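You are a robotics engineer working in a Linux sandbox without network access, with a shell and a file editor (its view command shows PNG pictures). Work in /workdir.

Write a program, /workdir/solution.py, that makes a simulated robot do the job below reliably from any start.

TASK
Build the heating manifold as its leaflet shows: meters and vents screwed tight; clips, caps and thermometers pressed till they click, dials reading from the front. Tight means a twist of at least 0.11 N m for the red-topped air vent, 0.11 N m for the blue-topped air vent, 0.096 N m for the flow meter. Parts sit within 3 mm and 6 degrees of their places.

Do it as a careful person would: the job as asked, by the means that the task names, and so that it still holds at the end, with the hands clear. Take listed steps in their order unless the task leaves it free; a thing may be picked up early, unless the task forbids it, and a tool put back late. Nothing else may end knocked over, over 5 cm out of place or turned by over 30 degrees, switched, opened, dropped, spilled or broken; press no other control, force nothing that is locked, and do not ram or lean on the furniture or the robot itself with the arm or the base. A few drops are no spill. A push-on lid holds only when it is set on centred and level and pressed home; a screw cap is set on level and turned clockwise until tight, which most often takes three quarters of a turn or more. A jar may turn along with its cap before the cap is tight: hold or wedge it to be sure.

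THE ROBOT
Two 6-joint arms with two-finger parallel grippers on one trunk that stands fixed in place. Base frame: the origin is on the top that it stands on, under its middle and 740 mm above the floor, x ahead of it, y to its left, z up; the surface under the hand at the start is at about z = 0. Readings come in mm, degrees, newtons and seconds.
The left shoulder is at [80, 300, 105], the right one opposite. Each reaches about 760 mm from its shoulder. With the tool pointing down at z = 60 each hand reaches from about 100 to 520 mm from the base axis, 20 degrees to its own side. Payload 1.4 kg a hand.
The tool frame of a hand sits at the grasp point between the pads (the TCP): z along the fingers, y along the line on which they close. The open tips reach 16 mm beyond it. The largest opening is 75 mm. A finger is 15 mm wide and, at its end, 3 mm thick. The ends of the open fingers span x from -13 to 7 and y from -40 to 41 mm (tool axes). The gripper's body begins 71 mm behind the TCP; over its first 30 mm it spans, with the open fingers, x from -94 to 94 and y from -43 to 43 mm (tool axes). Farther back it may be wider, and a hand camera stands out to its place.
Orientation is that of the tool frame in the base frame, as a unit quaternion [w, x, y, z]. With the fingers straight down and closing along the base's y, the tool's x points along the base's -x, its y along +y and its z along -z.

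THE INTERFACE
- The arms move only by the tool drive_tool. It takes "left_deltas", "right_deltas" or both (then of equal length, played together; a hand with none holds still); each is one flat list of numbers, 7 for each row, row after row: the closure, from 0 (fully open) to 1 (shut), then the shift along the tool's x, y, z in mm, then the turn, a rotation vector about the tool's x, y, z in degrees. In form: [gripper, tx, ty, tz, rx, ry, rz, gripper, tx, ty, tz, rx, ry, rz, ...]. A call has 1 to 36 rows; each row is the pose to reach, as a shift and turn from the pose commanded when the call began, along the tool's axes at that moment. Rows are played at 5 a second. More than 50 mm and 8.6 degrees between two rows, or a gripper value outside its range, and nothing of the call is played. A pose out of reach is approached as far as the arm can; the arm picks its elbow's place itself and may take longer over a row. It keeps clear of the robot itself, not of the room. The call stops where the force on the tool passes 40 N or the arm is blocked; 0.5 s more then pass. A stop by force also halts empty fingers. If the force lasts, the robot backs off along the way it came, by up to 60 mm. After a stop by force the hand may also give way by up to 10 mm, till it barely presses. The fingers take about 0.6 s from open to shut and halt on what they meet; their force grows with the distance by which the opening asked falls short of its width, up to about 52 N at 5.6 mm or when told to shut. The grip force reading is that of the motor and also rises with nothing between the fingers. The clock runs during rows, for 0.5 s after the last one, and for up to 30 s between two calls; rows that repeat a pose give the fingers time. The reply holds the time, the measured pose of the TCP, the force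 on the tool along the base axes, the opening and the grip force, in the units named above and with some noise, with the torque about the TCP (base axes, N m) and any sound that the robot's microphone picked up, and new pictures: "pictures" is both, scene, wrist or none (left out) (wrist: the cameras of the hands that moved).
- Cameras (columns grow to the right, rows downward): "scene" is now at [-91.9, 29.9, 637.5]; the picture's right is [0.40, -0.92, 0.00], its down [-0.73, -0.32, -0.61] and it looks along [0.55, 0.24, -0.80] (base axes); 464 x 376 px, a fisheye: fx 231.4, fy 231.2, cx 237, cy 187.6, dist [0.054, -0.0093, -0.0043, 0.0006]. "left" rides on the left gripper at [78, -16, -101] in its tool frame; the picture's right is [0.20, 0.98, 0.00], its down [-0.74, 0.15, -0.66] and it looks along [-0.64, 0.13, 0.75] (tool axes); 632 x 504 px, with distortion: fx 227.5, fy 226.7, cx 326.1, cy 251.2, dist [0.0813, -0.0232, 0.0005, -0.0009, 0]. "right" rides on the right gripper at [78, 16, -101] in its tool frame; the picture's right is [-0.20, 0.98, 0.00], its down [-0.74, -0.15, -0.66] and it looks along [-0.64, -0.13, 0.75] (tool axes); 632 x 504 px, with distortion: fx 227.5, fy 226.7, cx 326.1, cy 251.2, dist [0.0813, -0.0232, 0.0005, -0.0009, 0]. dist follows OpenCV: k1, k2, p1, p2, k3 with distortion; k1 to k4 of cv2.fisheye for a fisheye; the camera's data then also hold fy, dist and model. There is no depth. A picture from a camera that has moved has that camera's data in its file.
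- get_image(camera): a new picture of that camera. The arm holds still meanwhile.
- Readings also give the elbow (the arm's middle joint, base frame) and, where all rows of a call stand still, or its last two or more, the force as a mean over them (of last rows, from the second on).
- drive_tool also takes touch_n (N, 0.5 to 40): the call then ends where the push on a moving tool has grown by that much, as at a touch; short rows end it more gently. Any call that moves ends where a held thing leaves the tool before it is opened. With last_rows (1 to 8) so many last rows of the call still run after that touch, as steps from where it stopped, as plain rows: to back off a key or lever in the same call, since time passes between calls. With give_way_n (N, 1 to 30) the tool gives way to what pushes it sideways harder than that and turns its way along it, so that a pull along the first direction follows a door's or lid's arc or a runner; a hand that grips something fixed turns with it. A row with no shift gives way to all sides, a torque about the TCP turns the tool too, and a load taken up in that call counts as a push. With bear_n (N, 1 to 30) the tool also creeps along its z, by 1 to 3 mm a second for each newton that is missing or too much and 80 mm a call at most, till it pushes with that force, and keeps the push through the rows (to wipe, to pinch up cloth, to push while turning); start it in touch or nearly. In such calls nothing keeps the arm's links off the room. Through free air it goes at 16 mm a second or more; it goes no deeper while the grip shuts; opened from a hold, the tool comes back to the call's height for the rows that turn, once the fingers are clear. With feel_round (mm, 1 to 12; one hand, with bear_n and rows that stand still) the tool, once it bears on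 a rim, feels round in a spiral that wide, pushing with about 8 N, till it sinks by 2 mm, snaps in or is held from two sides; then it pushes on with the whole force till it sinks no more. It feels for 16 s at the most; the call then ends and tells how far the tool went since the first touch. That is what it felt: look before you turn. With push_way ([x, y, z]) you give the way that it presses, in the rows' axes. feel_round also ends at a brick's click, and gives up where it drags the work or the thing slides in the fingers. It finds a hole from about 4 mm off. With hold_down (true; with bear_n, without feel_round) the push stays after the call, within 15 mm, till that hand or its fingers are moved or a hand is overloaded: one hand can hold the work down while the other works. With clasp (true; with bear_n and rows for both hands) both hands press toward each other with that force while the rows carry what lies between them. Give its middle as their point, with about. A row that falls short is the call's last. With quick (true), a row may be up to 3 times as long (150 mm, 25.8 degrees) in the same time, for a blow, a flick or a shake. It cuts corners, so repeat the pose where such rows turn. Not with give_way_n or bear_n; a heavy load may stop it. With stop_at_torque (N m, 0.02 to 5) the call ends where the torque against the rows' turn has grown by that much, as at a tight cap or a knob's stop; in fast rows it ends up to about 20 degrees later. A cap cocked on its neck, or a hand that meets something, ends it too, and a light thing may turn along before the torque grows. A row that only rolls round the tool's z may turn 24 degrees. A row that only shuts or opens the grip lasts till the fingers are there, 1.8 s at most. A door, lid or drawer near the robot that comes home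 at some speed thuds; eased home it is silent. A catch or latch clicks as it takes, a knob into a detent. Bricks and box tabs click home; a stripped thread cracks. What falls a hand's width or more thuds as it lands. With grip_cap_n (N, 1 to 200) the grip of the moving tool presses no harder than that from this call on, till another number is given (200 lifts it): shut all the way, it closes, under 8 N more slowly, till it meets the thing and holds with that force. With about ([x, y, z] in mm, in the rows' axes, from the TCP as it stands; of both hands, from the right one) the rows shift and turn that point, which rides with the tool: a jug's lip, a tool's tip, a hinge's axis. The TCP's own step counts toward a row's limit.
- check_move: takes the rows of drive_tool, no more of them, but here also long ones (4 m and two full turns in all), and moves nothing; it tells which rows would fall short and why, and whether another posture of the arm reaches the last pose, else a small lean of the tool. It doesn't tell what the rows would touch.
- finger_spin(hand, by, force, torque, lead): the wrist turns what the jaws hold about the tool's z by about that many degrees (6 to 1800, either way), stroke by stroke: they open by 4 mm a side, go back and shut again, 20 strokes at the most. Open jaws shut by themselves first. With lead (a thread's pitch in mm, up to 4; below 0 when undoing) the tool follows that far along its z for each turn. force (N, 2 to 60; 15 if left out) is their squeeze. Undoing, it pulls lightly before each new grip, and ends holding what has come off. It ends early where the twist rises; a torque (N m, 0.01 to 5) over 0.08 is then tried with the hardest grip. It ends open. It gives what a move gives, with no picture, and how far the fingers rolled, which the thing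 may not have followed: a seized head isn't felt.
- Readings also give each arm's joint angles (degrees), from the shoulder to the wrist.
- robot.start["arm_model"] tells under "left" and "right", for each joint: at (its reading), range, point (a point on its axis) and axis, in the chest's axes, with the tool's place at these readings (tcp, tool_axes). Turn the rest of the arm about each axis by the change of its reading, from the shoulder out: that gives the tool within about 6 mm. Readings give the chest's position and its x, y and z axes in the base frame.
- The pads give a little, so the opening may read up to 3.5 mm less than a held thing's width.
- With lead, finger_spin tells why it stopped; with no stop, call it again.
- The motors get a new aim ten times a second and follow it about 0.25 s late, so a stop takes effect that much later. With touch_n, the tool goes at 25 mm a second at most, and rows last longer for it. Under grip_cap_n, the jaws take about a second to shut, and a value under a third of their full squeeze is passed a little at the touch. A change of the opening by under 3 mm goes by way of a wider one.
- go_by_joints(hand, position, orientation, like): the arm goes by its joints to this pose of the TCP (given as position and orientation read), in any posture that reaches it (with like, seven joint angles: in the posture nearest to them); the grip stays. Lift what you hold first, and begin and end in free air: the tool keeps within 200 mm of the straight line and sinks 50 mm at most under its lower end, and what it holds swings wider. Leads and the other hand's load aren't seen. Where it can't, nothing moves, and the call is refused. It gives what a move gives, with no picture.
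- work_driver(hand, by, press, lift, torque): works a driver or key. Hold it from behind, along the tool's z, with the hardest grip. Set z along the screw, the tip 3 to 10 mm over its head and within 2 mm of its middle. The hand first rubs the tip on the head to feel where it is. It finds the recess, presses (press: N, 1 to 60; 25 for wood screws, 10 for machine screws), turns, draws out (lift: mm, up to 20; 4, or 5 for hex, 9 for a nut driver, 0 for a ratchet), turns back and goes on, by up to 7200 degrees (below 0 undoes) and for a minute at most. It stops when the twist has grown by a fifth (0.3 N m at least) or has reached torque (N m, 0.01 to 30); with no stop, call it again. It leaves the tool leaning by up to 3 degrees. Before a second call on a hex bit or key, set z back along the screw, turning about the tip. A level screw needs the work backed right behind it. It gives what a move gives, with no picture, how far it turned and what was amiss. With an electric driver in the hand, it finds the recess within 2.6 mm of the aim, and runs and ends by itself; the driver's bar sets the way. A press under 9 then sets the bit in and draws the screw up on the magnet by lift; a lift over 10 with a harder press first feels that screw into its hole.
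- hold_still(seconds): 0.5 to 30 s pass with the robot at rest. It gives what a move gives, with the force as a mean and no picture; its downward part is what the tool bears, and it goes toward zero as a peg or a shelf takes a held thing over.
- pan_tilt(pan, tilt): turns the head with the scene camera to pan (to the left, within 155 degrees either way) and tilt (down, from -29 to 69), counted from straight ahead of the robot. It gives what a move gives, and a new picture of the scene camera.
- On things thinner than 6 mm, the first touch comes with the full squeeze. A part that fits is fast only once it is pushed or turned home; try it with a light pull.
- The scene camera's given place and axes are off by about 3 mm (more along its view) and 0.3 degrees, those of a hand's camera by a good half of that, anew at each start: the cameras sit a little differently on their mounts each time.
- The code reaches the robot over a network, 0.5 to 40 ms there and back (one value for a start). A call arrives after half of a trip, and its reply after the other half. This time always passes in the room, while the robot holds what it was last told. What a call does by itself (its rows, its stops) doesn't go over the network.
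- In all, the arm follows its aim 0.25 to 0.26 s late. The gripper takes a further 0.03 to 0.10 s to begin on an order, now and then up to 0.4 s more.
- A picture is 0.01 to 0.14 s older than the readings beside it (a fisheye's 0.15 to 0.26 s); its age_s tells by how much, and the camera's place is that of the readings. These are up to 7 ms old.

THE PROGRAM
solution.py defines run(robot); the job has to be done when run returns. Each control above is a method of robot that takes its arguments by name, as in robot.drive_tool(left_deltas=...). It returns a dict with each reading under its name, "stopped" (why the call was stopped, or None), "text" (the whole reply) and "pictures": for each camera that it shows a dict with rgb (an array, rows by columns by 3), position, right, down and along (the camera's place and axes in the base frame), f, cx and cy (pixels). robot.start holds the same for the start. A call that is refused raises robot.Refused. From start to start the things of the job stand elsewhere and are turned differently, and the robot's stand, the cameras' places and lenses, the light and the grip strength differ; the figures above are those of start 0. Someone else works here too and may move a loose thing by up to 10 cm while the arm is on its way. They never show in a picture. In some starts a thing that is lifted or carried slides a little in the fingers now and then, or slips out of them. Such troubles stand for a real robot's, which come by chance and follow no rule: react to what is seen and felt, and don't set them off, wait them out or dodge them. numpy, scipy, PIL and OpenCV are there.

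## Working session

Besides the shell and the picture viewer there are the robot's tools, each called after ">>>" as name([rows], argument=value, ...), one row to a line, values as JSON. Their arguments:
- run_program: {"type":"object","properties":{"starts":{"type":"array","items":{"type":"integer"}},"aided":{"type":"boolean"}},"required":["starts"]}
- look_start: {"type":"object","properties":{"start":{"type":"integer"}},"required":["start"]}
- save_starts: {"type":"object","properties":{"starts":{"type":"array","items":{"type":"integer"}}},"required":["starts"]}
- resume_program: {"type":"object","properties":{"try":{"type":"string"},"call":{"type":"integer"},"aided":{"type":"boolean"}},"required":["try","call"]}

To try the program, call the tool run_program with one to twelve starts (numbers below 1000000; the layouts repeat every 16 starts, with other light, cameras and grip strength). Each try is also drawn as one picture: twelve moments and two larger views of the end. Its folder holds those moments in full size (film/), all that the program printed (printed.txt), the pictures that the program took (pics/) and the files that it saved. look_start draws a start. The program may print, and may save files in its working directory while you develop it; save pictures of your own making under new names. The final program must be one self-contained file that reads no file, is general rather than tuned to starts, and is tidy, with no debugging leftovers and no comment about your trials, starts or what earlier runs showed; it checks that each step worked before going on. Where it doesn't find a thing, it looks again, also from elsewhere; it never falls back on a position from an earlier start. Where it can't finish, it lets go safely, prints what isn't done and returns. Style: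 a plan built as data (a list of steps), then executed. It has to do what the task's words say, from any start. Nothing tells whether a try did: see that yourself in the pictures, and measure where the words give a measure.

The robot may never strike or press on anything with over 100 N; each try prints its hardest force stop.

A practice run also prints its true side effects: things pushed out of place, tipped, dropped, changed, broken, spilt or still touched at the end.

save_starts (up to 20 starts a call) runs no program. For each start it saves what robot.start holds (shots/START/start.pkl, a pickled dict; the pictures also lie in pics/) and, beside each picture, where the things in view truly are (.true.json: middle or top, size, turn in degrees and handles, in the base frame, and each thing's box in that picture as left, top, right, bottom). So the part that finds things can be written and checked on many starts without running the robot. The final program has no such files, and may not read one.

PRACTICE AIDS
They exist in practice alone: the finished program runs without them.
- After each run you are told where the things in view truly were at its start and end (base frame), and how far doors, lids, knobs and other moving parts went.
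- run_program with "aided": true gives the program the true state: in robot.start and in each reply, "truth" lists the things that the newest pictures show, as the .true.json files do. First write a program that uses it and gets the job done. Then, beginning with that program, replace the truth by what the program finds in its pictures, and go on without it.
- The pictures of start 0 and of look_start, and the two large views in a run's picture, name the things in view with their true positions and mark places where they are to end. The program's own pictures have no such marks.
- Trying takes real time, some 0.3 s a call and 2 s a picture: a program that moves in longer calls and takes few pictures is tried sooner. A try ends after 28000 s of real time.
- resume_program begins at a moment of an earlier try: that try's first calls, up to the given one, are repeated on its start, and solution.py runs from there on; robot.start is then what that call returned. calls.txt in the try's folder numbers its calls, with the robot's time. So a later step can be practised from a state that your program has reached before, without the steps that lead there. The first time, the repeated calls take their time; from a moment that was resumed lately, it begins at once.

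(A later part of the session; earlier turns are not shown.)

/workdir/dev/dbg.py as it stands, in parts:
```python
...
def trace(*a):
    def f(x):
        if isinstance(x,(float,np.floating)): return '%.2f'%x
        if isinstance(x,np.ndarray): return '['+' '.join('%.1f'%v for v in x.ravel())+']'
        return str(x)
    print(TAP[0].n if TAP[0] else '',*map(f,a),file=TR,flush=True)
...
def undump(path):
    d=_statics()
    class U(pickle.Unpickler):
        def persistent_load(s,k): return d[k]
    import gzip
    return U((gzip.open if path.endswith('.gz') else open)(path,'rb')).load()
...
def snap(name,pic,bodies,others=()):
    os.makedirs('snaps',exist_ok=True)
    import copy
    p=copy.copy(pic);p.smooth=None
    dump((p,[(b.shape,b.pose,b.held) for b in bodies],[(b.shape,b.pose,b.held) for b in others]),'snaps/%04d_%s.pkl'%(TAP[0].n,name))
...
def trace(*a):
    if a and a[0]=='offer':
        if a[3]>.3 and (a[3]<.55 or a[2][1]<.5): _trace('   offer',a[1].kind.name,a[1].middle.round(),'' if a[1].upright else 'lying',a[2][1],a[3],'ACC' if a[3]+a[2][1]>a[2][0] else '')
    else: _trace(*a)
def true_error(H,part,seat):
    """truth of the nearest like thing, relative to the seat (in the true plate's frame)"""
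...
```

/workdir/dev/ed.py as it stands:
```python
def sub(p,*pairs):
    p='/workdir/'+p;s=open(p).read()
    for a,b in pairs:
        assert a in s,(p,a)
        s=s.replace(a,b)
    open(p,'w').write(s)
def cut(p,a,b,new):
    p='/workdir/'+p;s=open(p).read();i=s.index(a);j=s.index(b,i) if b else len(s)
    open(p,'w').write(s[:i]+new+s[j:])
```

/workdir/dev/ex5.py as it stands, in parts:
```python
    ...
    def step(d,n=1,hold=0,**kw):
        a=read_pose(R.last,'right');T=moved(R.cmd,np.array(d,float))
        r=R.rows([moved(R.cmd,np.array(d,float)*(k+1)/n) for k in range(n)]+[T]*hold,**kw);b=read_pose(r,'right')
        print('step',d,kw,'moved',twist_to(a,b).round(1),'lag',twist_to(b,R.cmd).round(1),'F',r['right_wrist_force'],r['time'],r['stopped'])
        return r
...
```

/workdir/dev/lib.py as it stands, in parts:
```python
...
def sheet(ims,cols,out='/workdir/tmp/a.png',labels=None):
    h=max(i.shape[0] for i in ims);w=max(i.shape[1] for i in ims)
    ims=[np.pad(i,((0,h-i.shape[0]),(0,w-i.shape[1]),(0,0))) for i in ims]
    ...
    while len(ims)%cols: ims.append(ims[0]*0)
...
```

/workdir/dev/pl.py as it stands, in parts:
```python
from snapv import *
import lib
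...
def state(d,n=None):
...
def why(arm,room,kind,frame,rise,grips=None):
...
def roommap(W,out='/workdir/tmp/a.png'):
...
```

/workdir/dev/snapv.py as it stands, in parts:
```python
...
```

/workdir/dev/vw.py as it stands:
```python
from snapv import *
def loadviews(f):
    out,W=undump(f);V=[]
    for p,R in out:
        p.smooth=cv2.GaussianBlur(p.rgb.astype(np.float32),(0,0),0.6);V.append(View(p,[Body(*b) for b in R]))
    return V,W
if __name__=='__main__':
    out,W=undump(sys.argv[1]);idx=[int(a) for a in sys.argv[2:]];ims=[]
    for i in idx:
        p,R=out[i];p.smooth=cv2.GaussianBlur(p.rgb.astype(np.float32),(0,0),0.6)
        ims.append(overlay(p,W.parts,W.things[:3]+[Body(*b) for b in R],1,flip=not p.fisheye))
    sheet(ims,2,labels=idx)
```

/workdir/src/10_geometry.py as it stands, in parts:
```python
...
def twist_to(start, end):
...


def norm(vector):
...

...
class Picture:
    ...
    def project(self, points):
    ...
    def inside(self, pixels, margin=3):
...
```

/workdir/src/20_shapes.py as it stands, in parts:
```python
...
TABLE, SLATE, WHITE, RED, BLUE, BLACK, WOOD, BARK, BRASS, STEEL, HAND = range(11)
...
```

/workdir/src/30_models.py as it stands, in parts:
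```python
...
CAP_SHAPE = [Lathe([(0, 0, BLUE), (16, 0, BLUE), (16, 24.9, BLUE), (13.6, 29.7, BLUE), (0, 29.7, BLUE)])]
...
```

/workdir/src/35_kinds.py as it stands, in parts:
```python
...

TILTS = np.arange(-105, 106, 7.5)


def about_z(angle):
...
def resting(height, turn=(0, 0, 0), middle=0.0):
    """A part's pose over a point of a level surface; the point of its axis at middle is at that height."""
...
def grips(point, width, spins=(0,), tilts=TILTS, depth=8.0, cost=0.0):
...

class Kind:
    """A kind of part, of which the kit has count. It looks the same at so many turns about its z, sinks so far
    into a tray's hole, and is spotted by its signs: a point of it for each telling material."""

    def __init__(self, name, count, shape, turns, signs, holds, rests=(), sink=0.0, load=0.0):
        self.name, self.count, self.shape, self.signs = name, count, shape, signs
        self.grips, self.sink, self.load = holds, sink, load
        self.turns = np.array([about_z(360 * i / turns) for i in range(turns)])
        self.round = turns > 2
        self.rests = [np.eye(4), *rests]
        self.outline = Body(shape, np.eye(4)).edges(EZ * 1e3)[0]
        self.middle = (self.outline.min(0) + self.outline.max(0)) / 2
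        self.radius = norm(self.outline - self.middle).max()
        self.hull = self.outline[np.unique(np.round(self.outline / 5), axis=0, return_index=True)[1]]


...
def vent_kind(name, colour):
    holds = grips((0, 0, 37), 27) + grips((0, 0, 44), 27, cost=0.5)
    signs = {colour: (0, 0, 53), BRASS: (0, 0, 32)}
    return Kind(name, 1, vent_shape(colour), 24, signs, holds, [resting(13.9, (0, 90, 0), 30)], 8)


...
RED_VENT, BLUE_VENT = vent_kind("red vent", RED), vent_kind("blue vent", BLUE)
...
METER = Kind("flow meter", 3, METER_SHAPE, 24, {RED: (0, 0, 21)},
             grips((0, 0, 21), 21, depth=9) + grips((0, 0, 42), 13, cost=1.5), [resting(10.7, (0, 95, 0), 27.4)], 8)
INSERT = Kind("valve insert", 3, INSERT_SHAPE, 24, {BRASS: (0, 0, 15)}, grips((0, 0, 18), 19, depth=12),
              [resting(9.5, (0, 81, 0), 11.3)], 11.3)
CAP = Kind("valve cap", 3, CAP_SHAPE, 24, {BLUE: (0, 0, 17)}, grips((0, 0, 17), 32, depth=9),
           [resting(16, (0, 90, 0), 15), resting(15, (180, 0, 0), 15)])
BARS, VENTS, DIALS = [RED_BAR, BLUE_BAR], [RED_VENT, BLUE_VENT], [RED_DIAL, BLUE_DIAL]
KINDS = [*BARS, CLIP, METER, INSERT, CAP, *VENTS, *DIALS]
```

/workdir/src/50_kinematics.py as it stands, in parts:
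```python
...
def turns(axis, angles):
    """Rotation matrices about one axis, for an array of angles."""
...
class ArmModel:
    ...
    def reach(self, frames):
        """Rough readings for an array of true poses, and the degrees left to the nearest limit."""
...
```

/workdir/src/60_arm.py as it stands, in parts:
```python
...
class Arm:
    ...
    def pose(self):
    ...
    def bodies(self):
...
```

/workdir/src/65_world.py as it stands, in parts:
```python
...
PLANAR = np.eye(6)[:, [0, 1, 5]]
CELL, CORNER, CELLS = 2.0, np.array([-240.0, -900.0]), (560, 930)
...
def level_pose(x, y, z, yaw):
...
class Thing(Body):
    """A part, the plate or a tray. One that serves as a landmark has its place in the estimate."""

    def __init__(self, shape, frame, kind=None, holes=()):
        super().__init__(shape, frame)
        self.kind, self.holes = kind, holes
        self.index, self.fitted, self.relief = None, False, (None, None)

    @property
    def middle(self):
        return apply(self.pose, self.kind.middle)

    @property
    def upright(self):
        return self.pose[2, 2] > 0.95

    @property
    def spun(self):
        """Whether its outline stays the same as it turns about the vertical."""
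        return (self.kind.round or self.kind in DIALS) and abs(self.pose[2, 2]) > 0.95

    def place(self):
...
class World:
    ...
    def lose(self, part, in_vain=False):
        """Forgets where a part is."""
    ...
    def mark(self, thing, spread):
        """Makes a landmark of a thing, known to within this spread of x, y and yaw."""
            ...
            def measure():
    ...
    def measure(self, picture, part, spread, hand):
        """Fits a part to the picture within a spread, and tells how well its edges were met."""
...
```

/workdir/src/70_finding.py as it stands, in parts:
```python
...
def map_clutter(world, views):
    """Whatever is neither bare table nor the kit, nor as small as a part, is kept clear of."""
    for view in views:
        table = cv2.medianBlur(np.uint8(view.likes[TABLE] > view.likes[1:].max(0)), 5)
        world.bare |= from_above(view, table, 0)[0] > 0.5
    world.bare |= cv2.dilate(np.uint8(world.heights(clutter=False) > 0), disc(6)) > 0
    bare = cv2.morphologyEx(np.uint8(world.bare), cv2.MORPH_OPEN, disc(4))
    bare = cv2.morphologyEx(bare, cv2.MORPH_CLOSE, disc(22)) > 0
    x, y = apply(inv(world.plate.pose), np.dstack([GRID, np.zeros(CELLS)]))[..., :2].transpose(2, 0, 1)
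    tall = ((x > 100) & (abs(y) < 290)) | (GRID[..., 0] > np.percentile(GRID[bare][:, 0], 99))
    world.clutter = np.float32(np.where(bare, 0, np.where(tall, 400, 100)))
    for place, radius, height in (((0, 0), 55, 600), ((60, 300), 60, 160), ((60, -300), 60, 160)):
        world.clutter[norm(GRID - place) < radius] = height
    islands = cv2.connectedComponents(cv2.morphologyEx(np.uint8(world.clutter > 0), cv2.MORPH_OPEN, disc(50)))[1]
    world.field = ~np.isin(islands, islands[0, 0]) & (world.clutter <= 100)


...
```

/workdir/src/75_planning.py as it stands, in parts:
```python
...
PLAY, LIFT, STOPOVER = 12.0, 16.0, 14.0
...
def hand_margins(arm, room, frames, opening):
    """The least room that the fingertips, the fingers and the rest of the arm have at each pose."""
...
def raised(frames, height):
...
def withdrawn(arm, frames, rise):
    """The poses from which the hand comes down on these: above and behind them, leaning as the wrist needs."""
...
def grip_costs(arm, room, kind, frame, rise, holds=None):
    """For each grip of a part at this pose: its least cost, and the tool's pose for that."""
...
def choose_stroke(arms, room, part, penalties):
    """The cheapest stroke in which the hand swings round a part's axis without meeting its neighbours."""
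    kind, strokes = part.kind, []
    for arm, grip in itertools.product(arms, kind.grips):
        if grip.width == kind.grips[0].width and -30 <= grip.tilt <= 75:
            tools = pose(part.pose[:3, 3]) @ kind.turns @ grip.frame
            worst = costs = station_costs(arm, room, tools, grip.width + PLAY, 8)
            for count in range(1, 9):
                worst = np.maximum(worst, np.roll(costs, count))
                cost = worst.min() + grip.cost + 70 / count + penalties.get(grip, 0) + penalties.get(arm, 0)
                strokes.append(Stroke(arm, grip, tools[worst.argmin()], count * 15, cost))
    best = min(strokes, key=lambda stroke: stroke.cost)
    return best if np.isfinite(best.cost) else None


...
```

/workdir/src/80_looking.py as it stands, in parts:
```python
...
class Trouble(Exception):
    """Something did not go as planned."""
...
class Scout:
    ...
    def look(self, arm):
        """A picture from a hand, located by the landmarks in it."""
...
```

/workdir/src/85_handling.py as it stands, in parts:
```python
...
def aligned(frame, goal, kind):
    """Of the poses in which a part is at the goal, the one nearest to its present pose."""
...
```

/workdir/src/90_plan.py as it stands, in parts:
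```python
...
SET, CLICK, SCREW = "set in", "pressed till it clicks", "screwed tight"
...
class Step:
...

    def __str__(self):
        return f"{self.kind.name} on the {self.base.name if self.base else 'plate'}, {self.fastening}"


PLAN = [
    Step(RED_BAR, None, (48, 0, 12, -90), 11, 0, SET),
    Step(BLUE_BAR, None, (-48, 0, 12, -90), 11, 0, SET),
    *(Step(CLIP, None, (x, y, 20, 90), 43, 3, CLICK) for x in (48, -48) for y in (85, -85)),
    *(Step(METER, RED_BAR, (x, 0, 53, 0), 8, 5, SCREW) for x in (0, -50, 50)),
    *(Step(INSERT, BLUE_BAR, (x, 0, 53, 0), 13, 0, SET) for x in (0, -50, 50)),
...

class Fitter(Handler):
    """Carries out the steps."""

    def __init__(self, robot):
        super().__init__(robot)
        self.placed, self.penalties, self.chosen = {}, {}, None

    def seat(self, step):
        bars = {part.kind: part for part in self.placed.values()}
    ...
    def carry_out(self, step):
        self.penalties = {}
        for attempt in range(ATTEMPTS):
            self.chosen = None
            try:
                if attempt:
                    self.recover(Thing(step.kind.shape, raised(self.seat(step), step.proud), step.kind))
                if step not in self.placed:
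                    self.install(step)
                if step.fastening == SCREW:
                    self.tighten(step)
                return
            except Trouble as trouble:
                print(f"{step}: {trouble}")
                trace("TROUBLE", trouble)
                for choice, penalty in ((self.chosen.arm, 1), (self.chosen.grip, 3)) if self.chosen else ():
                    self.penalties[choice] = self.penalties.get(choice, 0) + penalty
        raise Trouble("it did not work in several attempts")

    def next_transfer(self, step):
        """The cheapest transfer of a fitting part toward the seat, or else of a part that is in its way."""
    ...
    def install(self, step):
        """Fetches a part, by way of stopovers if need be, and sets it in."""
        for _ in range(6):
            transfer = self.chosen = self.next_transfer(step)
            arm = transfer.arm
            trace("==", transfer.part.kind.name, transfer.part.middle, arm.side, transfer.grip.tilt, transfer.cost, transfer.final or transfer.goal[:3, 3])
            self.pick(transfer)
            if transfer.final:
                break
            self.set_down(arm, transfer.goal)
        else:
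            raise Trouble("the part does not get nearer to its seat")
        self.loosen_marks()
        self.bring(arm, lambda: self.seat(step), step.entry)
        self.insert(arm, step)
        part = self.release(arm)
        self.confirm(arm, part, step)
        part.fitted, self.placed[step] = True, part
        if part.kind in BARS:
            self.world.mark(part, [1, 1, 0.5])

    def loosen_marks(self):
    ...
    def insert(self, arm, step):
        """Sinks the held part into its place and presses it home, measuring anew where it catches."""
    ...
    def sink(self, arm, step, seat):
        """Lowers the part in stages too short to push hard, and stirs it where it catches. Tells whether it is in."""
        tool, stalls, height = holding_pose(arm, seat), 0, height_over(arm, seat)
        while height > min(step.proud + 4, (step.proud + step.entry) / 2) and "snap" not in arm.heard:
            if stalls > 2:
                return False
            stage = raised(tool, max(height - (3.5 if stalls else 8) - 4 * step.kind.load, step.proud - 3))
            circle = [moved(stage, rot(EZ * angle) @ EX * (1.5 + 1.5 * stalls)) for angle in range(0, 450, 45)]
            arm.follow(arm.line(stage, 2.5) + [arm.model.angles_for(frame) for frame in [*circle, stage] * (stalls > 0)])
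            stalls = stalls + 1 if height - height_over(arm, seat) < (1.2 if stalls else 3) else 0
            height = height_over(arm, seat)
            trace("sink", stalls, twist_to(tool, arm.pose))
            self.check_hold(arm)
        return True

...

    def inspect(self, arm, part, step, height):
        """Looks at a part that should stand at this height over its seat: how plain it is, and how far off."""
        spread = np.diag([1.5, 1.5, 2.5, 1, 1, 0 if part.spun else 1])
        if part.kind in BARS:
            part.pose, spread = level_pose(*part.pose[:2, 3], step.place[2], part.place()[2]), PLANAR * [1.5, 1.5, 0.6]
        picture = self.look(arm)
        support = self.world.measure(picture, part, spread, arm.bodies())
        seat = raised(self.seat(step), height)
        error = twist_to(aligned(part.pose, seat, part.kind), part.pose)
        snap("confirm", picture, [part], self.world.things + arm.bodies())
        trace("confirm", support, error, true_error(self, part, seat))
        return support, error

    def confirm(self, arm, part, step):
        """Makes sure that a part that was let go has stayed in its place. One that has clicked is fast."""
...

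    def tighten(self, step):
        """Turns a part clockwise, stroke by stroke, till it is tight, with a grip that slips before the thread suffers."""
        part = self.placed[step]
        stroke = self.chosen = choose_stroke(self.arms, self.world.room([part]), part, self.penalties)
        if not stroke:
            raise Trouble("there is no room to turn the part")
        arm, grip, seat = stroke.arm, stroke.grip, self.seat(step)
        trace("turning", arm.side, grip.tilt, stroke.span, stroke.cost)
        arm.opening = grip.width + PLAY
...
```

```bash
cd /workdir; export OMP_NUM_THREADS=1 OPENBLAS_NUM_THREADS=1; grep -n "#### 15" runs/021_start49/trace.txt; cat > /tmp/q.py <<'E'
import sys; sys.path.insert(0,'/workdir/dev')
from pl import *
H=state('021_start49')
W=H.world
p=[p for p in W.parts if p.kind is RED_VENT][0];print(p.pose.round(2),p.middle)
arm=H.arms[1]
room=W.room([p])
why(arm,room,RED_VENT,p.pose,LIFT,[g for g in RED_VENT.grips if g.tilt%15==0])
print('seat')
for a in H.arms: print(grip_costs(a,room,RED_VENT,H.seat(PLAN[15]),18)[0].round())
roommap(W)
E
python /tmp/q.py
```

```text
289:472 #### 15 red vent on the red bar, screwed tight t=992
[[   0.      0.99    0.13  279.05]
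 [  -0.      0.13   -0.99 -434.73]
 [  -1.      0.      0.     13.9 ]
 [   0.      0.      0.      1.  ]] [ 282.94 -463.82   13.9 ]
right [ 0.  0. 37.] -105.0 spare [4. 4. 5. 7.] margins [0. 4. 1.]
right [ 0.  0. 37.] -90.0 spare [0. 0. 0. 5.] margins [0. 0. 0.]
right [ 0.  0. 37.] 45.0 spare [ 1. -1. -2.  4.] margins [0. 0. 0.]
right [ 0.  0. 37.] 60.0 spare [ 7.  5.  4. 13.] margins [4. 0. 0.]
right [ 0.  0. 37.] 75.0 spare [38. 36. 34. 22.] margins [ 0.  4. 13.]
right [ 0.  0. 37.] 90.0 spare [44. 42. 40. 28.] margins [0. 6. 9.]
right [ 0.  0. 37.] 105.0 spare [41. 42. 44. 40.] margins [ 0. 13. 13.]
right [ 0.  0. 44.] -105.0 spare [3. 3. 3. 7.] margins [0. 4. 1.]
right [ 0.  0. 44.] -90.0 spare [-1. -0. -0.  4.] margins [0. 0. 0.]
right [ 0.  0. 44.] 60.0 spare [18. 17. 15.  7.] margins [0. 0. 1.]
right [ 0.  0. 44.] 75.0 spare [37. 35. 34. 21.] margins [ 0.  4. 13.]
right [ 0.  0. 44.] 90.0 spare [43. 42. 40. 28.] margins [0. 6. 9.]
right [ 0.  0. 44.] 105.0 spare [42. 43. 45. 40.] margins [ 0. 13. 13.]
seat
[inf inf inf inf inf inf inf  5.  4.  2.  3.  5. inf inf inf inf inf  2.  2.  2.  2.  2.  3.  4. inf inf inf inf inf inf inf inf inf inf inf inf  4.  3.  2.  3.  6. inf inf inf inf inf  3.  2.  2.
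  2.  2.  3.  3. inf inf inf inf inf]
[inf inf inf inf  4.  2.  2.  2.  2.  2.  2.  2.  3.  3.  4.  3.  2.  2.  2.  2.  2.  2.  2.  2.  2. inf inf inf inf inf inf inf inf  3.  2.  2.  2.  2.  2.  2.  3.  3.  3.  5.  3.  2.  2.  2.  2.
  2.  2.  2.  2.  2.  4. inf inf inf]
```

View /workdir/tmp/a.png

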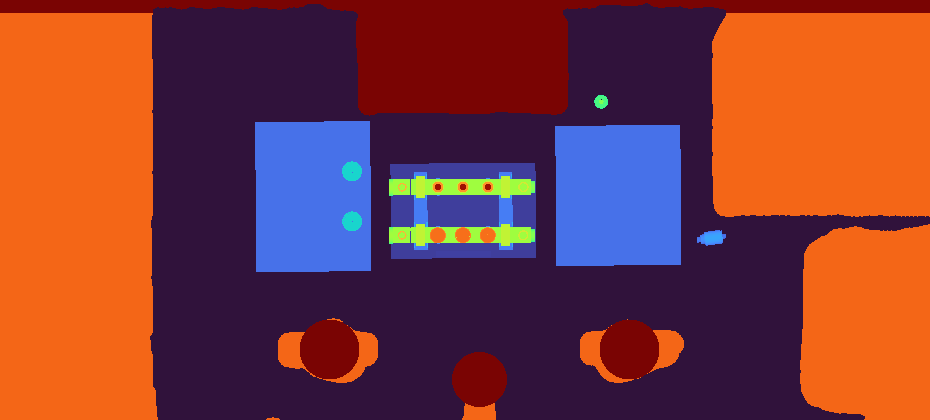

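```bash
cd /workdir && awk '/#### 0 /{p=1} /#### 1 /{exit} p' runs/021_start57/trace.txt | grep -v "came\|checkpoint" | cut -c1-120; echo; awk '/#### 11 /{p=1} /#### 12 /{exit} p' runs/021_start48/trace.txt | grep -v "came\|checkpoint" | cut -c1-120
```

```text
26 #### 0 red bar on the plate, set in t=64
26 == red bar [341.2 528.5 42.0] left 15.00 4.10 True
28 spot 0.54 [0.9 0.9 0.0 0.0 0.0 -0.6]
31 spot 0.48 [-1.0 -0.7 0.0 0.0 0.0 0.2]
32 shut 33.70 [-0.8 -1.0 1.6 -0.3 -0.2 0.3]
33   # stopped in row 8 (left hand): the held thing left the tool 
33 TROUBLE the red bar slipped out of the fingers
36 hunt ['red bar'] left [380.3 553.6 147.6] 0
38    offer red bar [236.0 524.0 54.0]  0.65 0.35 ACC
38    offer red bar [239.0 523.0 54.0]  0.68 0.42 ACC
38    offer red bar [239.0 524.0 54.0]  0.66 0.43 ACC
38    offer red bar [236.0 522.0 54.0]  0.66 0.36 ACC
38    offer red bar [209.0 535.0 54.0]  0.43 0.34 
38    offer red bar [239.0 524.0 54.0]  0.68 0.43 ACC
38 == red bar [238.8 523.6 54.0] left 0.00 7.14 True
40 spot 0.32 [0.8 -0.1 0.0 0.0 0.0 -0.1]
40 TROUBLE the red bar is not where it was seen
43    offer red bar [337.0 524.0 54.0]  0.68 0.53 ACC
43    offer red bar [337.0 524.0 54.0]  0.66 0.52 ACC
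43    offer red bar [337.0 524.0 54.0]  0.64 0.52 ACC
43 == red bar [336.9 524.1 54.0] left 22.50 6.04 True
45 spot 0.52 [-0.9 0.3 0.0 0.0 0.0 -0.4]
47 spot 0.47 [0.0 -1.2 0.0 0.0 0.0 0.5]
48 shut 33.70 [-0.2 -0.5 0.0 -0.1 0.0 0.1]
51 gauge [4.5] [1.9 -0.8 -0.6 -0.0 0.6 -0.1]
55 sink 0 [-1.5 1.0 1.5 0.5 0.3 -0.1]
56 press 9.00 [-2.2 1.4 0.2 0.5 0.6 0.0] 
60 confirm 0.49 [0.1 0.4 0.0 0.0 0.0 -0.5] T[-0 -0 0 yaw 0 tilt 0]

439 #### 11 valve insert on the blue bar, set in t=937
439 == valve insert [532.6 -76.0 10.0] right 105.00 41.28 [152.1 -7.9 7.7]
442 spot 0.55 [-0.5 0.4 0.0 0.0 0.0 0.8]
444 spot 0.51 [-0.8 -0.9 0.0 -0.0 -0.0 1.0]
445 shut 18.70 [-1.2 -1.1 1.1 0.1 0.2 1.1]
448 gauge [4.9 4.9] [-1.6 -0.0 2.4 -0.0 -4.0 -0.0]
450 down -0.97
453 == valve insert [162.0 2.0 10.0] left 60.00 12.56 True
456 spot 0.49 [-0.6 -1.1 0.0 -0.0 0.0 0.4]
458 spot 0.37 [-0.3 0.3 0.0 -0.0 0.0 -1.4]
459 shut 18.60 [-0.3 0.2 1.5 0.2 0.2 -1.8]
462 gauge [5.2] [0.8 0.3 -1.0 -0.0 0.5 0.1]
466 sink 0 [-0.2 -0.7 6.2 -0.1 0.1 0.3]
467 sink 0 [-0.1 -0.3 2.8 -0.0 -0.4 -0.1]
468 press 5.00 [-0.5 0.1 2.2 0.2 -0.1 0.0] 
472 confirm 0.56 [-0.9 -0.8 0.7 -0.0 -0.4 -0.0] T[2 0 0 yaw -45 tilt 0]
```

```bash
cd /workdir && export OMP_NUM_THREADS=1 OPENBLAS_NUM_THREADS=1; cat > /tmp/q.py <<'E'
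import sys; sys.path.insert(0,'/workdir/dev')
from pl import *
H=state('021_start49')
W=H.world
p=[p for p in W.parts if p.kind is RED_VENT][0]
arm=H.arms[1]
room=W.room([p])
for g in RED_VENT.grips[:29]:
  if g.tilt in (75,90,105):
    fr=p.pose@RED_VENT.turns@g.frame
    for f in fr[fr[:,2,2]<-.85]:
        st=np.stack([f,raised(f,8),raised(f,16),withdrawn(arm,f[None],16)[0]])
        print(g.tilt,f[:3,3].round(),f[:3,2].round(2),arm.model.reach(st)[1].round(),arm.model.reach(st)[0][0].round(),hand_margins(arm,room,st,39).min(0))
print(arm.kin.range.T)
E
python /tmp/q.py
```

```text
75.0 [ 284. -473.   22.] [-0.03  0.26 -0.97] [20. 18. 17.  6.] [-48.  27. 100.  68.  78.  32.] [4. 0. 0.]
75.0 [ 282. -474.   21.] [ 0.21  0.29 -0.93] [30. 28. 26. 15.] [-54.  22. 109.  58.  67.  24.] [0. 0. 0.]
75.0 [ 286. -473.   21.] [-0.28  0.22 -0.93] [ 9.  7.  5. 14.] [-43.  35.  89.  79.  88.  40.] [0. 0. 0.]
90.0 [ 284. -471.   22.] [-0. -0. -1.] [32. 30. 29. 18.] [-44.  16. 112.  56.  87.  37.] [4. 0. 0.]
90.0 [ 282. -472.   22.] [ 0.26  0.03 -0.97] [44. 42. 40. 28.] [-51.   8. 122.  44.  75.  31.] [0. 6. 9.]
90.0 [ 280. -472.   21.] [ 0.5   0.07 -0.87] [44. 45. 46. 38.] [-58.   5. 131.  33.  60.  26.] [ 0.  9. 24.]
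90.0 [ 288. -471.   21.] [-0.5  -0.07 -0.87] [ 5.  4.  2. 15.] [-34.  37.  88.  83. 106.  52.] [0. 0. 0.]
90.0 [ 286. -471.   22.] [-0.26 -0.03 -0.97] [19. 18. 16.  7.] [-38.  25. 100.  69.  97.  44.] [0. 0. 0.]
105.0 [ 284. -469.   22.] [ 0.03 -0.26 -0.97] [44. 42. 40. 28.] [-38.   5. 123.  44.  98.  42.] [4. 0. 0.]
105.0 [ 282. -470.   21.] [ 0.28 -0.22 -0.93] [41. 42. 44. 40.] [-45.  -3. 134.  31.  85.  38.] [ 0. 13. 13.]
105.0 [ 286. -469.   21.] [-0.21 -0.29 -0.93] [30. 28. 26. 15.] [-32.  16. 111.  58. 108.  47.] [0. 0. 0.]
[[-148.  -88.    2.  -88.    2. -118.]
 [ 173.  118.  175.   88.  178.  118.]]
```

```bash
cd /workdir && export OMP_NUM_THREADS=1 OPENBLAS_NUM_THREADS=1; ls runs/021_start49/views; cat > /tmp/q.py <<'E'
import sys; sys.path.insert(0,'/workdir/dev')
from vw import *
f=sorted(glob.glob('/workdir/runs/021_start49/views/*'))
out,W=undump(f[2])
ims=[]
for p,R in out[:4]:
    im=p.rgb[:,:,::-1].copy()
    for z,c in ((0,(0,255,0)),(40,(0,255,255)),(100,(0,0,255))):
        for y in range(-480,-700,-10):
            u=p.project(np.array([326,y,z*1.]))
            if p.inside(u): cv2.circle(im,tuple(u.astype(int)),1,c,-1)
    ims.append(im if p.fisheye else im[::-1,::-1].copy())
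sheet(ims,2)
E
python /tmp/q.py
```

```text
0026.pkl
0031.pkl
0477.pkl
0481.pkl
0499.pkl
0525.pkl
0559.pkl
0597.pkl
0608.pkl
```

View /workdir/tmp/a.png

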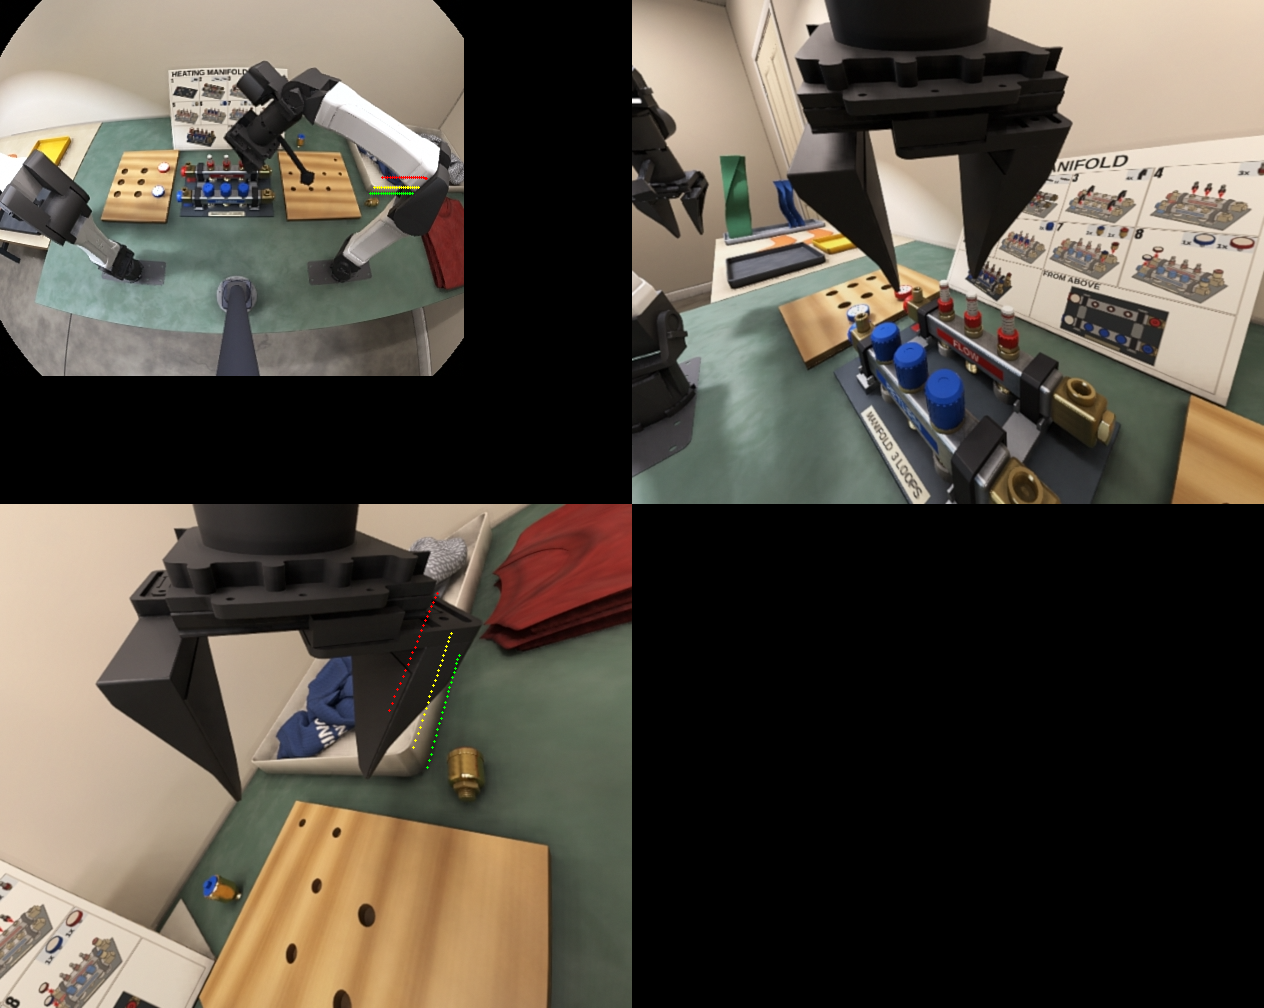

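```bash
cd /workdir && n=$(grep -n "does not go in" runs/021_start48/trace.txt | cut -d: -f1); sed -n "$((n-42)),$((n+22))p" runs/021_start48/trace.txt | grep -v "checkpoint" | cut -c1-110; python dev/st.py '021*' | cut -c1-200 | tail -30
```

```text
332  turn 597.61 119.34 False 8.00 [0.9 0.9 -0.0] 20.50 T[1 0 2 yaw 82 tilt 0]
336  turn 716.95 119.32 False 12.00 [1.7 2.6 0.2] 20.10 T[1 -1 1 yaw -37 tilt 0]
340  turn 836.27 119.70 False 8.00 [-0.1 0.6 -1.1] 20.10 T[1 -1 1 yaw -156 tilt 0]
344  turn 955.96 118.92 False 20.00 [0.5 1.3 -0.8] 20.30 T[1 0 0 yaw 86 tilt 0]
348   # stopped in row 3 (left hand): the torque grew by the amount asked 
348  turn 1074.88 13.75 True -10.00 [0.3 0.2 -0.1] 20.20 T[1 -1 0 yaw 76 tilt 0]
352  turn 1088.64 13.05 True 28.00 [-2.0 0.2 0.2] 20.10 T[1 0 0 yaw 75 tilt 0]
356 confirm 0.73 [0.6 -0.3 0.4 -0.2 -0.0 0.0] T[1 0 0 yaw 75 tilt 0]
356 #### 9 valve insert on the blue bar, set in t=785
356 == valve insert [222.5 -249.0 14.2] left 30.00 6.67 True
358 spot 0.64 [0.7 0.0 0.0 0.0 0.0 0.0]
359 came [1.1 0.1 1.6 -0.2 0.0 -0.1]
360 spot 0.54 [0.0 -0.4 0.0 0.0 0.0 0.0]
361 shut 18.90 [1.3 -0.7 2.4 0.1 0.0 -0.1]
364 gauge [5.9] [1.3 0.2 -1.3 -0.0 0.3 -0.0]
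365 came [-0.2 0.3 -1.0 0.2 0.2 -0.0]
366 sink 0 [0.1 -0.6 8.6 -0.1 -0.1 -0.1]
367 sink 0 [0.5 -0.9 5.0 -0.1 -0.3 -0.1]
368 sink 1 [0.3 -1.0 5.0 -0.3 -1.0 -0.1]
369 sink 2 [0.5 -0.4 5.2 -0.1 -0.3 -0.2]
370 sink 3 [0.5 -0.6 5.0 -0.1 -0.3 0.1]
373 gauge [6.0] [0.4 0.1 -0.5 -0.0 0.3 0.0]
374 came [-0.4 2.6 -0.1 0.1 0.1 0.3]
375 came [0.4 0.1 -0.3 -0.1 0.3 -0.0]
376 sink 0 [-0.4 -1.0 8.1 0.0 -0.0 0.1]
377 sink 0 [-0.3 -1.1 5.0 -0.1 -0.4 0.1]
378 sink 1 [-0.1 -0.7 5.0 -0.2 -0.7 0.0]
379 sink 2 [-0.2 -0.1 5.3 0.0 -0.0 0.0]
380 sink 3 [-0.4 -0.5 5.1 -0.0 -0.4 -0.4]
383 gauge [6.2] [0.1 -0.0 -0.1 -0.0 0.0 0.0]
384 came [0.7 2.0 -0.1 0.1 0.2 0.2]
385 came [-0.4 -1.2 -1.1 -0.1 -0.0 0.1]
386 came [-0.4 -0.5 -0.7 -0.0 0.1 0.2]
387 sink 0 [-0.1 -1.2 9.5 0.1 -0.1 -0.2]
388 sink 0 [0.1 -0.6 5.2 0.1 -0.2 -0.1]
389 sink 1 [-0.1 -1.1 5.1 0.0 -0.6 -0.1]
390 sink 2 [-0.3 -0.3 5.3 -0.0 -0.2 -0.0]
391 sink 3 [-0.0 -0.5 5.1 -0.1 -0.5 -0.3]
394 gauge [6.2] [0.7 0.0 -0.7 -0.0 1.0 0.0]
395 came [1.1 2.5 -1.8 -0.2 0.3 0.1]
396 came [-0.2 0.0 1.2 0.0 -0.3 -0.0]
396 TROUBLE the part does not go in
404 == valve insert [161.3 -124.1 14.2] left 22.50 6.50 True
406 spot 0.66 [-0.4 0.3 0.0 0.0 0.0 0.0]
407 came [0.9 0.0 -0.9 0.3 0.1 0.3]
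408 spot 0.61 [0.1 -0.6 0.0 0.0 0.0 0.0]
409 shut 19.00 [1.2 -0.9 0.2 0.2 -0.1 0.0]
412 gauge [6.3] [1.5 0.3 -1.5 -0.0 1.0 -0.0]
413 came [-0.7 -2.3 0.7 -0.1 0.1 -0.2]
414 came [0.4 1.1 -0.6 -0.1 0.1 -0.2]
415 came [0.3 2.1 0.7 -0.2 -0.1 0.4]
416 sink 0 [0.5 0.2 6.8 0.4 -0.1 0.1]
417 sink 0 [0.9 0.2 2.5 0.3 -0.3 0.3]
418 press 5.00 [0.7 0.7 2.4 0.0 -0.3 0.0] 
422 confirm 0.67 [0.1 0.2 1.5 0.2 -0.3 0.0] T[1 0 0 yaw 121 tilt 0]
422 #### 10 valve insert on the blue bar, set in t=903
422 == valve insert [161.0 309.9 14.2] left -15.00 11.04 True
424 spot 0.62 [0.0 -0.4 0.0 0.0 0.0 0.0]
425 came [0.5 0.2 -0.6 -0.3 0.3 -0.2]
426 spot 0.67 [-0.4 0.7 0.0 0.0 0.0 0.0]
427 shut 18.60 [1.9 1.5 -0.6 0.2 -0.3 -0.1]
431 gauge [5.7] [0.7 0.2 -0.0 -0.0 2.0 -0.0]
432 came [-0.2 -0.4 -0.9 -0.2 0.1 0.1]
span    vent        n=  8 min [  0.   120.    11.42] med [  7.5  120.    11.64] max [ 22.5  120.    11.82]
spot0   bar         n= 12 min [0.32] med [0.5] max [0.54]
spot0   cap         n= 16 min [0.] med [0.92] max [0.94]
spot0   clip        n= 20 min [0.81] med [0.93] max [0.96]
spot0   insert      n= 17 min [0.49] med [0.62] max [0.74]
spot0   meter       n= 15 min [0.66] med [0.74] max [0.78]
spot0   thermometer n=  8 min [0.76] med [0.85] max [0.92]
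spot0   vent        n= 11 min [0.4] med [0.68] max [0.73]
spot1   bar         n= 11 min [0.43] med [0.45] max [0.48]
spot1   cap         n= 15 min [0.68] med [0.75] max [0.88]
spot1   clip        n= 20 min [0.73] med [0.85] max [0.88]
spot1   insert      n= 17 min [0.37] med [0.55] max [0.69]
spot1   meter       n= 15 min [0.5] med [0.59] max [0.65]
spot1   thermometer n=  8 min [0.68] med [0.76] max [0.86]
spot1   vent        n= 10 min [0.52] med [0.56] max [0.62]
stall   bar         n=  1 min [2.3] med [2.3] max [2.3]
stall   cap         n=  3 min [8.7] med [9.] max [9.3]
stall   insert      n=  4 min [5.] med [5.05] max [10.2]
stall   meter       n=  1 min [3.9] med [3.9] max [3.9]
stall   thermometer n=  1 min [7.2] med [7.2] max [7.2]
stall   vent        n=  3 min [3.9] med [7.4] max [7.9]
test    meter       n= 19 min [1083.87    0.55  -14.  ] med [1089.39   12.27   29.  ] max [1112.47   13.19   53.  ]
test    vent        n= 18 min [1086.3     0.31  -25.  ] med [1102.74   12.39   23.5 ] max [1159.29   13.22   48.  ]
width   bar         n= 11 min [33.5] med [33.8] max [34.2]
width   cap         n= 15 min [30.7] med [31.1] max [31.8]
width   clip        n= 20 min [43.8] med [44.1] max [44.3]
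width   insert      n= 17 min [18.2] med [18.6] max [19.1]
width   meter       n= 15 min [19.7] med [20.2] max [20.6]
width   thermometer n=  8 min [38.1] med [38.5] max [38.8]
width   vent        n= 10 min [27.1] med [27.3] max [27.6]
```

```bash
cd /workdir && export OMP_NUM_THREADS=1 OPENBLAS_NUM_THREADS=1; cat > /tmp/e.py <<'E'
import sys; sys.path.insert(0,'/workdir/dev')
from ed import *
sub('src/90_plan.py',('''        while height > min(step.proud + 4, (step.proud + step.entry) / 2) and "snap" not in arm.heard:
''','''        inside = step.proud + 4 if step.fastening == CLICK else (step.proud + step.entry) / 2
        while height > inside and "snap" not in arm.heard:
'''),
('''                if step not in self.placed:
                    self.install(step)
''','''                if step not in self.placed:
                    self.record(step, self.in_place(step) or self.install(step))
'''),
('''        self.confirm(arm, part, step)
        part.fitted, self.placed[step] = True, part
        if part.kind in BARS:
            self.world.mark(part, [1, 1, 0.5])
''','''        support, error = self.inspect(arm, part, step, step.height)
        if step.fastening != CLICK and support < 0.3:
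            self.world.lose(part)
            raise Trouble(f"the {part.kind.name} has not stayed in its place")
        if step.fastening != CLICK and not sits_right(error):
            raise Trouble(f"the {part.kind.name} does not sit right")
        return part

    def in_place(self, step):
        """A part that has come to sit in its place, though that did not go as planned."""
        seat = raised(self.seat(step), step.height)
        return next((part for part in self.world.parts if part.kind is step.kind and step.fastening != CLICK
                     and sits_right(offset_from(seat, part))), None)

    def record(self, step, part):
        """Notes that a part is in its place. A bar is a landmark from now on."""
        part.fitted, self.placed[step] = True, part
        if part.kind in BARS:
            self.world.mark(part, [1, 1, 0.5])
        else:
            part.pose = aligned(part.pose, raised(self.seat(step), step.height), part.kind)
'''),
('"""Fetches a part, by way of stopovers if need be, and sets it in."""','"""Fetches a part, by way of stopovers if need be, sets it in and looks whether it has stayed there."""'),
('''    def __str__(self):''','''    @property
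    def height(self):
        """How high it stands over its place when the hand first lets go of it."""
        return self.proud if self.fastening == SCREW else 0

    def __str__(self):'''),
('''class Fitter(Handler):''','''def offset_from(seat, part):
    return twist_to(aligned(part.pose, seat, part.kind), part.pose)


def sits_right(offset):
    return norm(offset[:2]) < 3.5 and abs(offset[2]) < 4 and norm(offset[3:]) < 5


class Fitter(Handler):'''))
cut('src/90_plan.py','    def inspect(self','    def tighten(self','''    def inspect(self, arm, part, step, height):
        """Looks at a part that should stand at this height over its seat: how plain it is, and how far off."""
        picture = self.look(arm)
        seat = raised(self.seat(step), height)
        part.pose = aligned(part.pose, level_pose(*part.pose[:2, 3], seat[2, 3], part.place()[2]), part.kind)
        spread = PLANAR * [1.5, 1.5, 0.6] if part.kind in BARS else np.diag([1.5, 1.5, 2.5, 1, 1, 0 if part.spun else 1])
        support = self.world.measure(picture, part, spread, arm.bodies())
        snap("confirm", picture, [part], self.world.things + arm.bodies())
        trace("confirm", support, offset_from(seat, part), true_error(self, part, seat))
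        return support, offset_from(seat, part)

''')
sub('src/35_kinds.py',('''TILTS = np.arange(-105, 106, 7.5)
''','''TILTS = np.arange(-105, 106, 7.5)
SIDEWAYS = np.array([-105, -90, -75, 60, 75, 90, 105])
'''),
('''    holds = grips((0, 0, 37), 27) + grips((0, 0, 44), 27, cost=0.5)
''','''    holds = grips((0, 0, 37), 27) + grips((0, 0, 44), 27, cost=0.5) + shallow_grips((0, 0, 37), 27)
'''),
('''class Kind:''','''def shallow_grips(point, width):
    """Grips for a lying part whose fingertips keep well off the table."""
    return grips(point, width, tilts=SIDEWAYS, depth=12, cost=2)


class Kind:'''),
('''             grips((0, 0, 21), 21, depth=9) + grips((0, 0, 42), 13, cost=1.5), [resting(10.7, (0, 95, 0), 27.4)], 8)''',
'''             grips((0, 0, 21), 21, depth=9) + grips((0, 0, 42), 13, cost=1.5) + shallow_grips((0, 0, 21), 21),
             [resting(10.7, (0, 95, 0), 27.4)], 8)'''),
('''CAP = Kind("valve cap", 3, CAP_SHAPE, 24, {BLUE: (0, 0, 17)}, grips((0, 0, 17), 32, depth=9),
''','''CAP = Kind("valve cap", 3, CAP_SHAPE, 24, {BLUE: (0, 0, 17)},
           grips((0, 0, 17), 32, depth=9) + shallow_grips((0, 0, 17), 32),
'''))
sub('src/75_planning.py',('if grip.width == kind.grips[0].width and -30 <= grip.tilt <= 75:','if grip.width == kind.grips[0].width and -30 <= grip.tilt <= 75 and grip.depth < 10:'))
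sub('src/70_finding.py',('''    world.clutter = np.float32(np.where(bare, 0, np.where(tall, 400, 100)))
''','''    heap = np.minimum(50 + 1.5 * CELL * cv2.distanceTransform(np.uint8(~bare), cv2.DIST_L2, 3), 100)
    world.clutter = np.float32(np.where(bare, 0, np.where(tall, 400, heap)))
'''))
E
python /tmp/e.py; cat > /tmp/q.py <<'E'
import sys; sys.path.insert(0,'/workdir/dev')
from pl import *
H=state('021_start49')
W=H.world;map_clutter(W,[])
t=time.time();T=H.next_transfer(PLAN[15]);print(T.arm.side,T.grip.tilt,T.grip.depth,T.cost,T.final,T.start[:3,2],time.time()-t)
print(hand_margins(T.arm,W.room([T.part]),T.start[None],39))
E
python /tmp/q.py; dev/mk.sh dev/aid.py dev/dbg.py dev/full.py
```

```text
right 75 12 21.667022423926603 True [ 0.21  0.29 -0.93] 0.23340797424316406
[[2. 6. 9.]]
```

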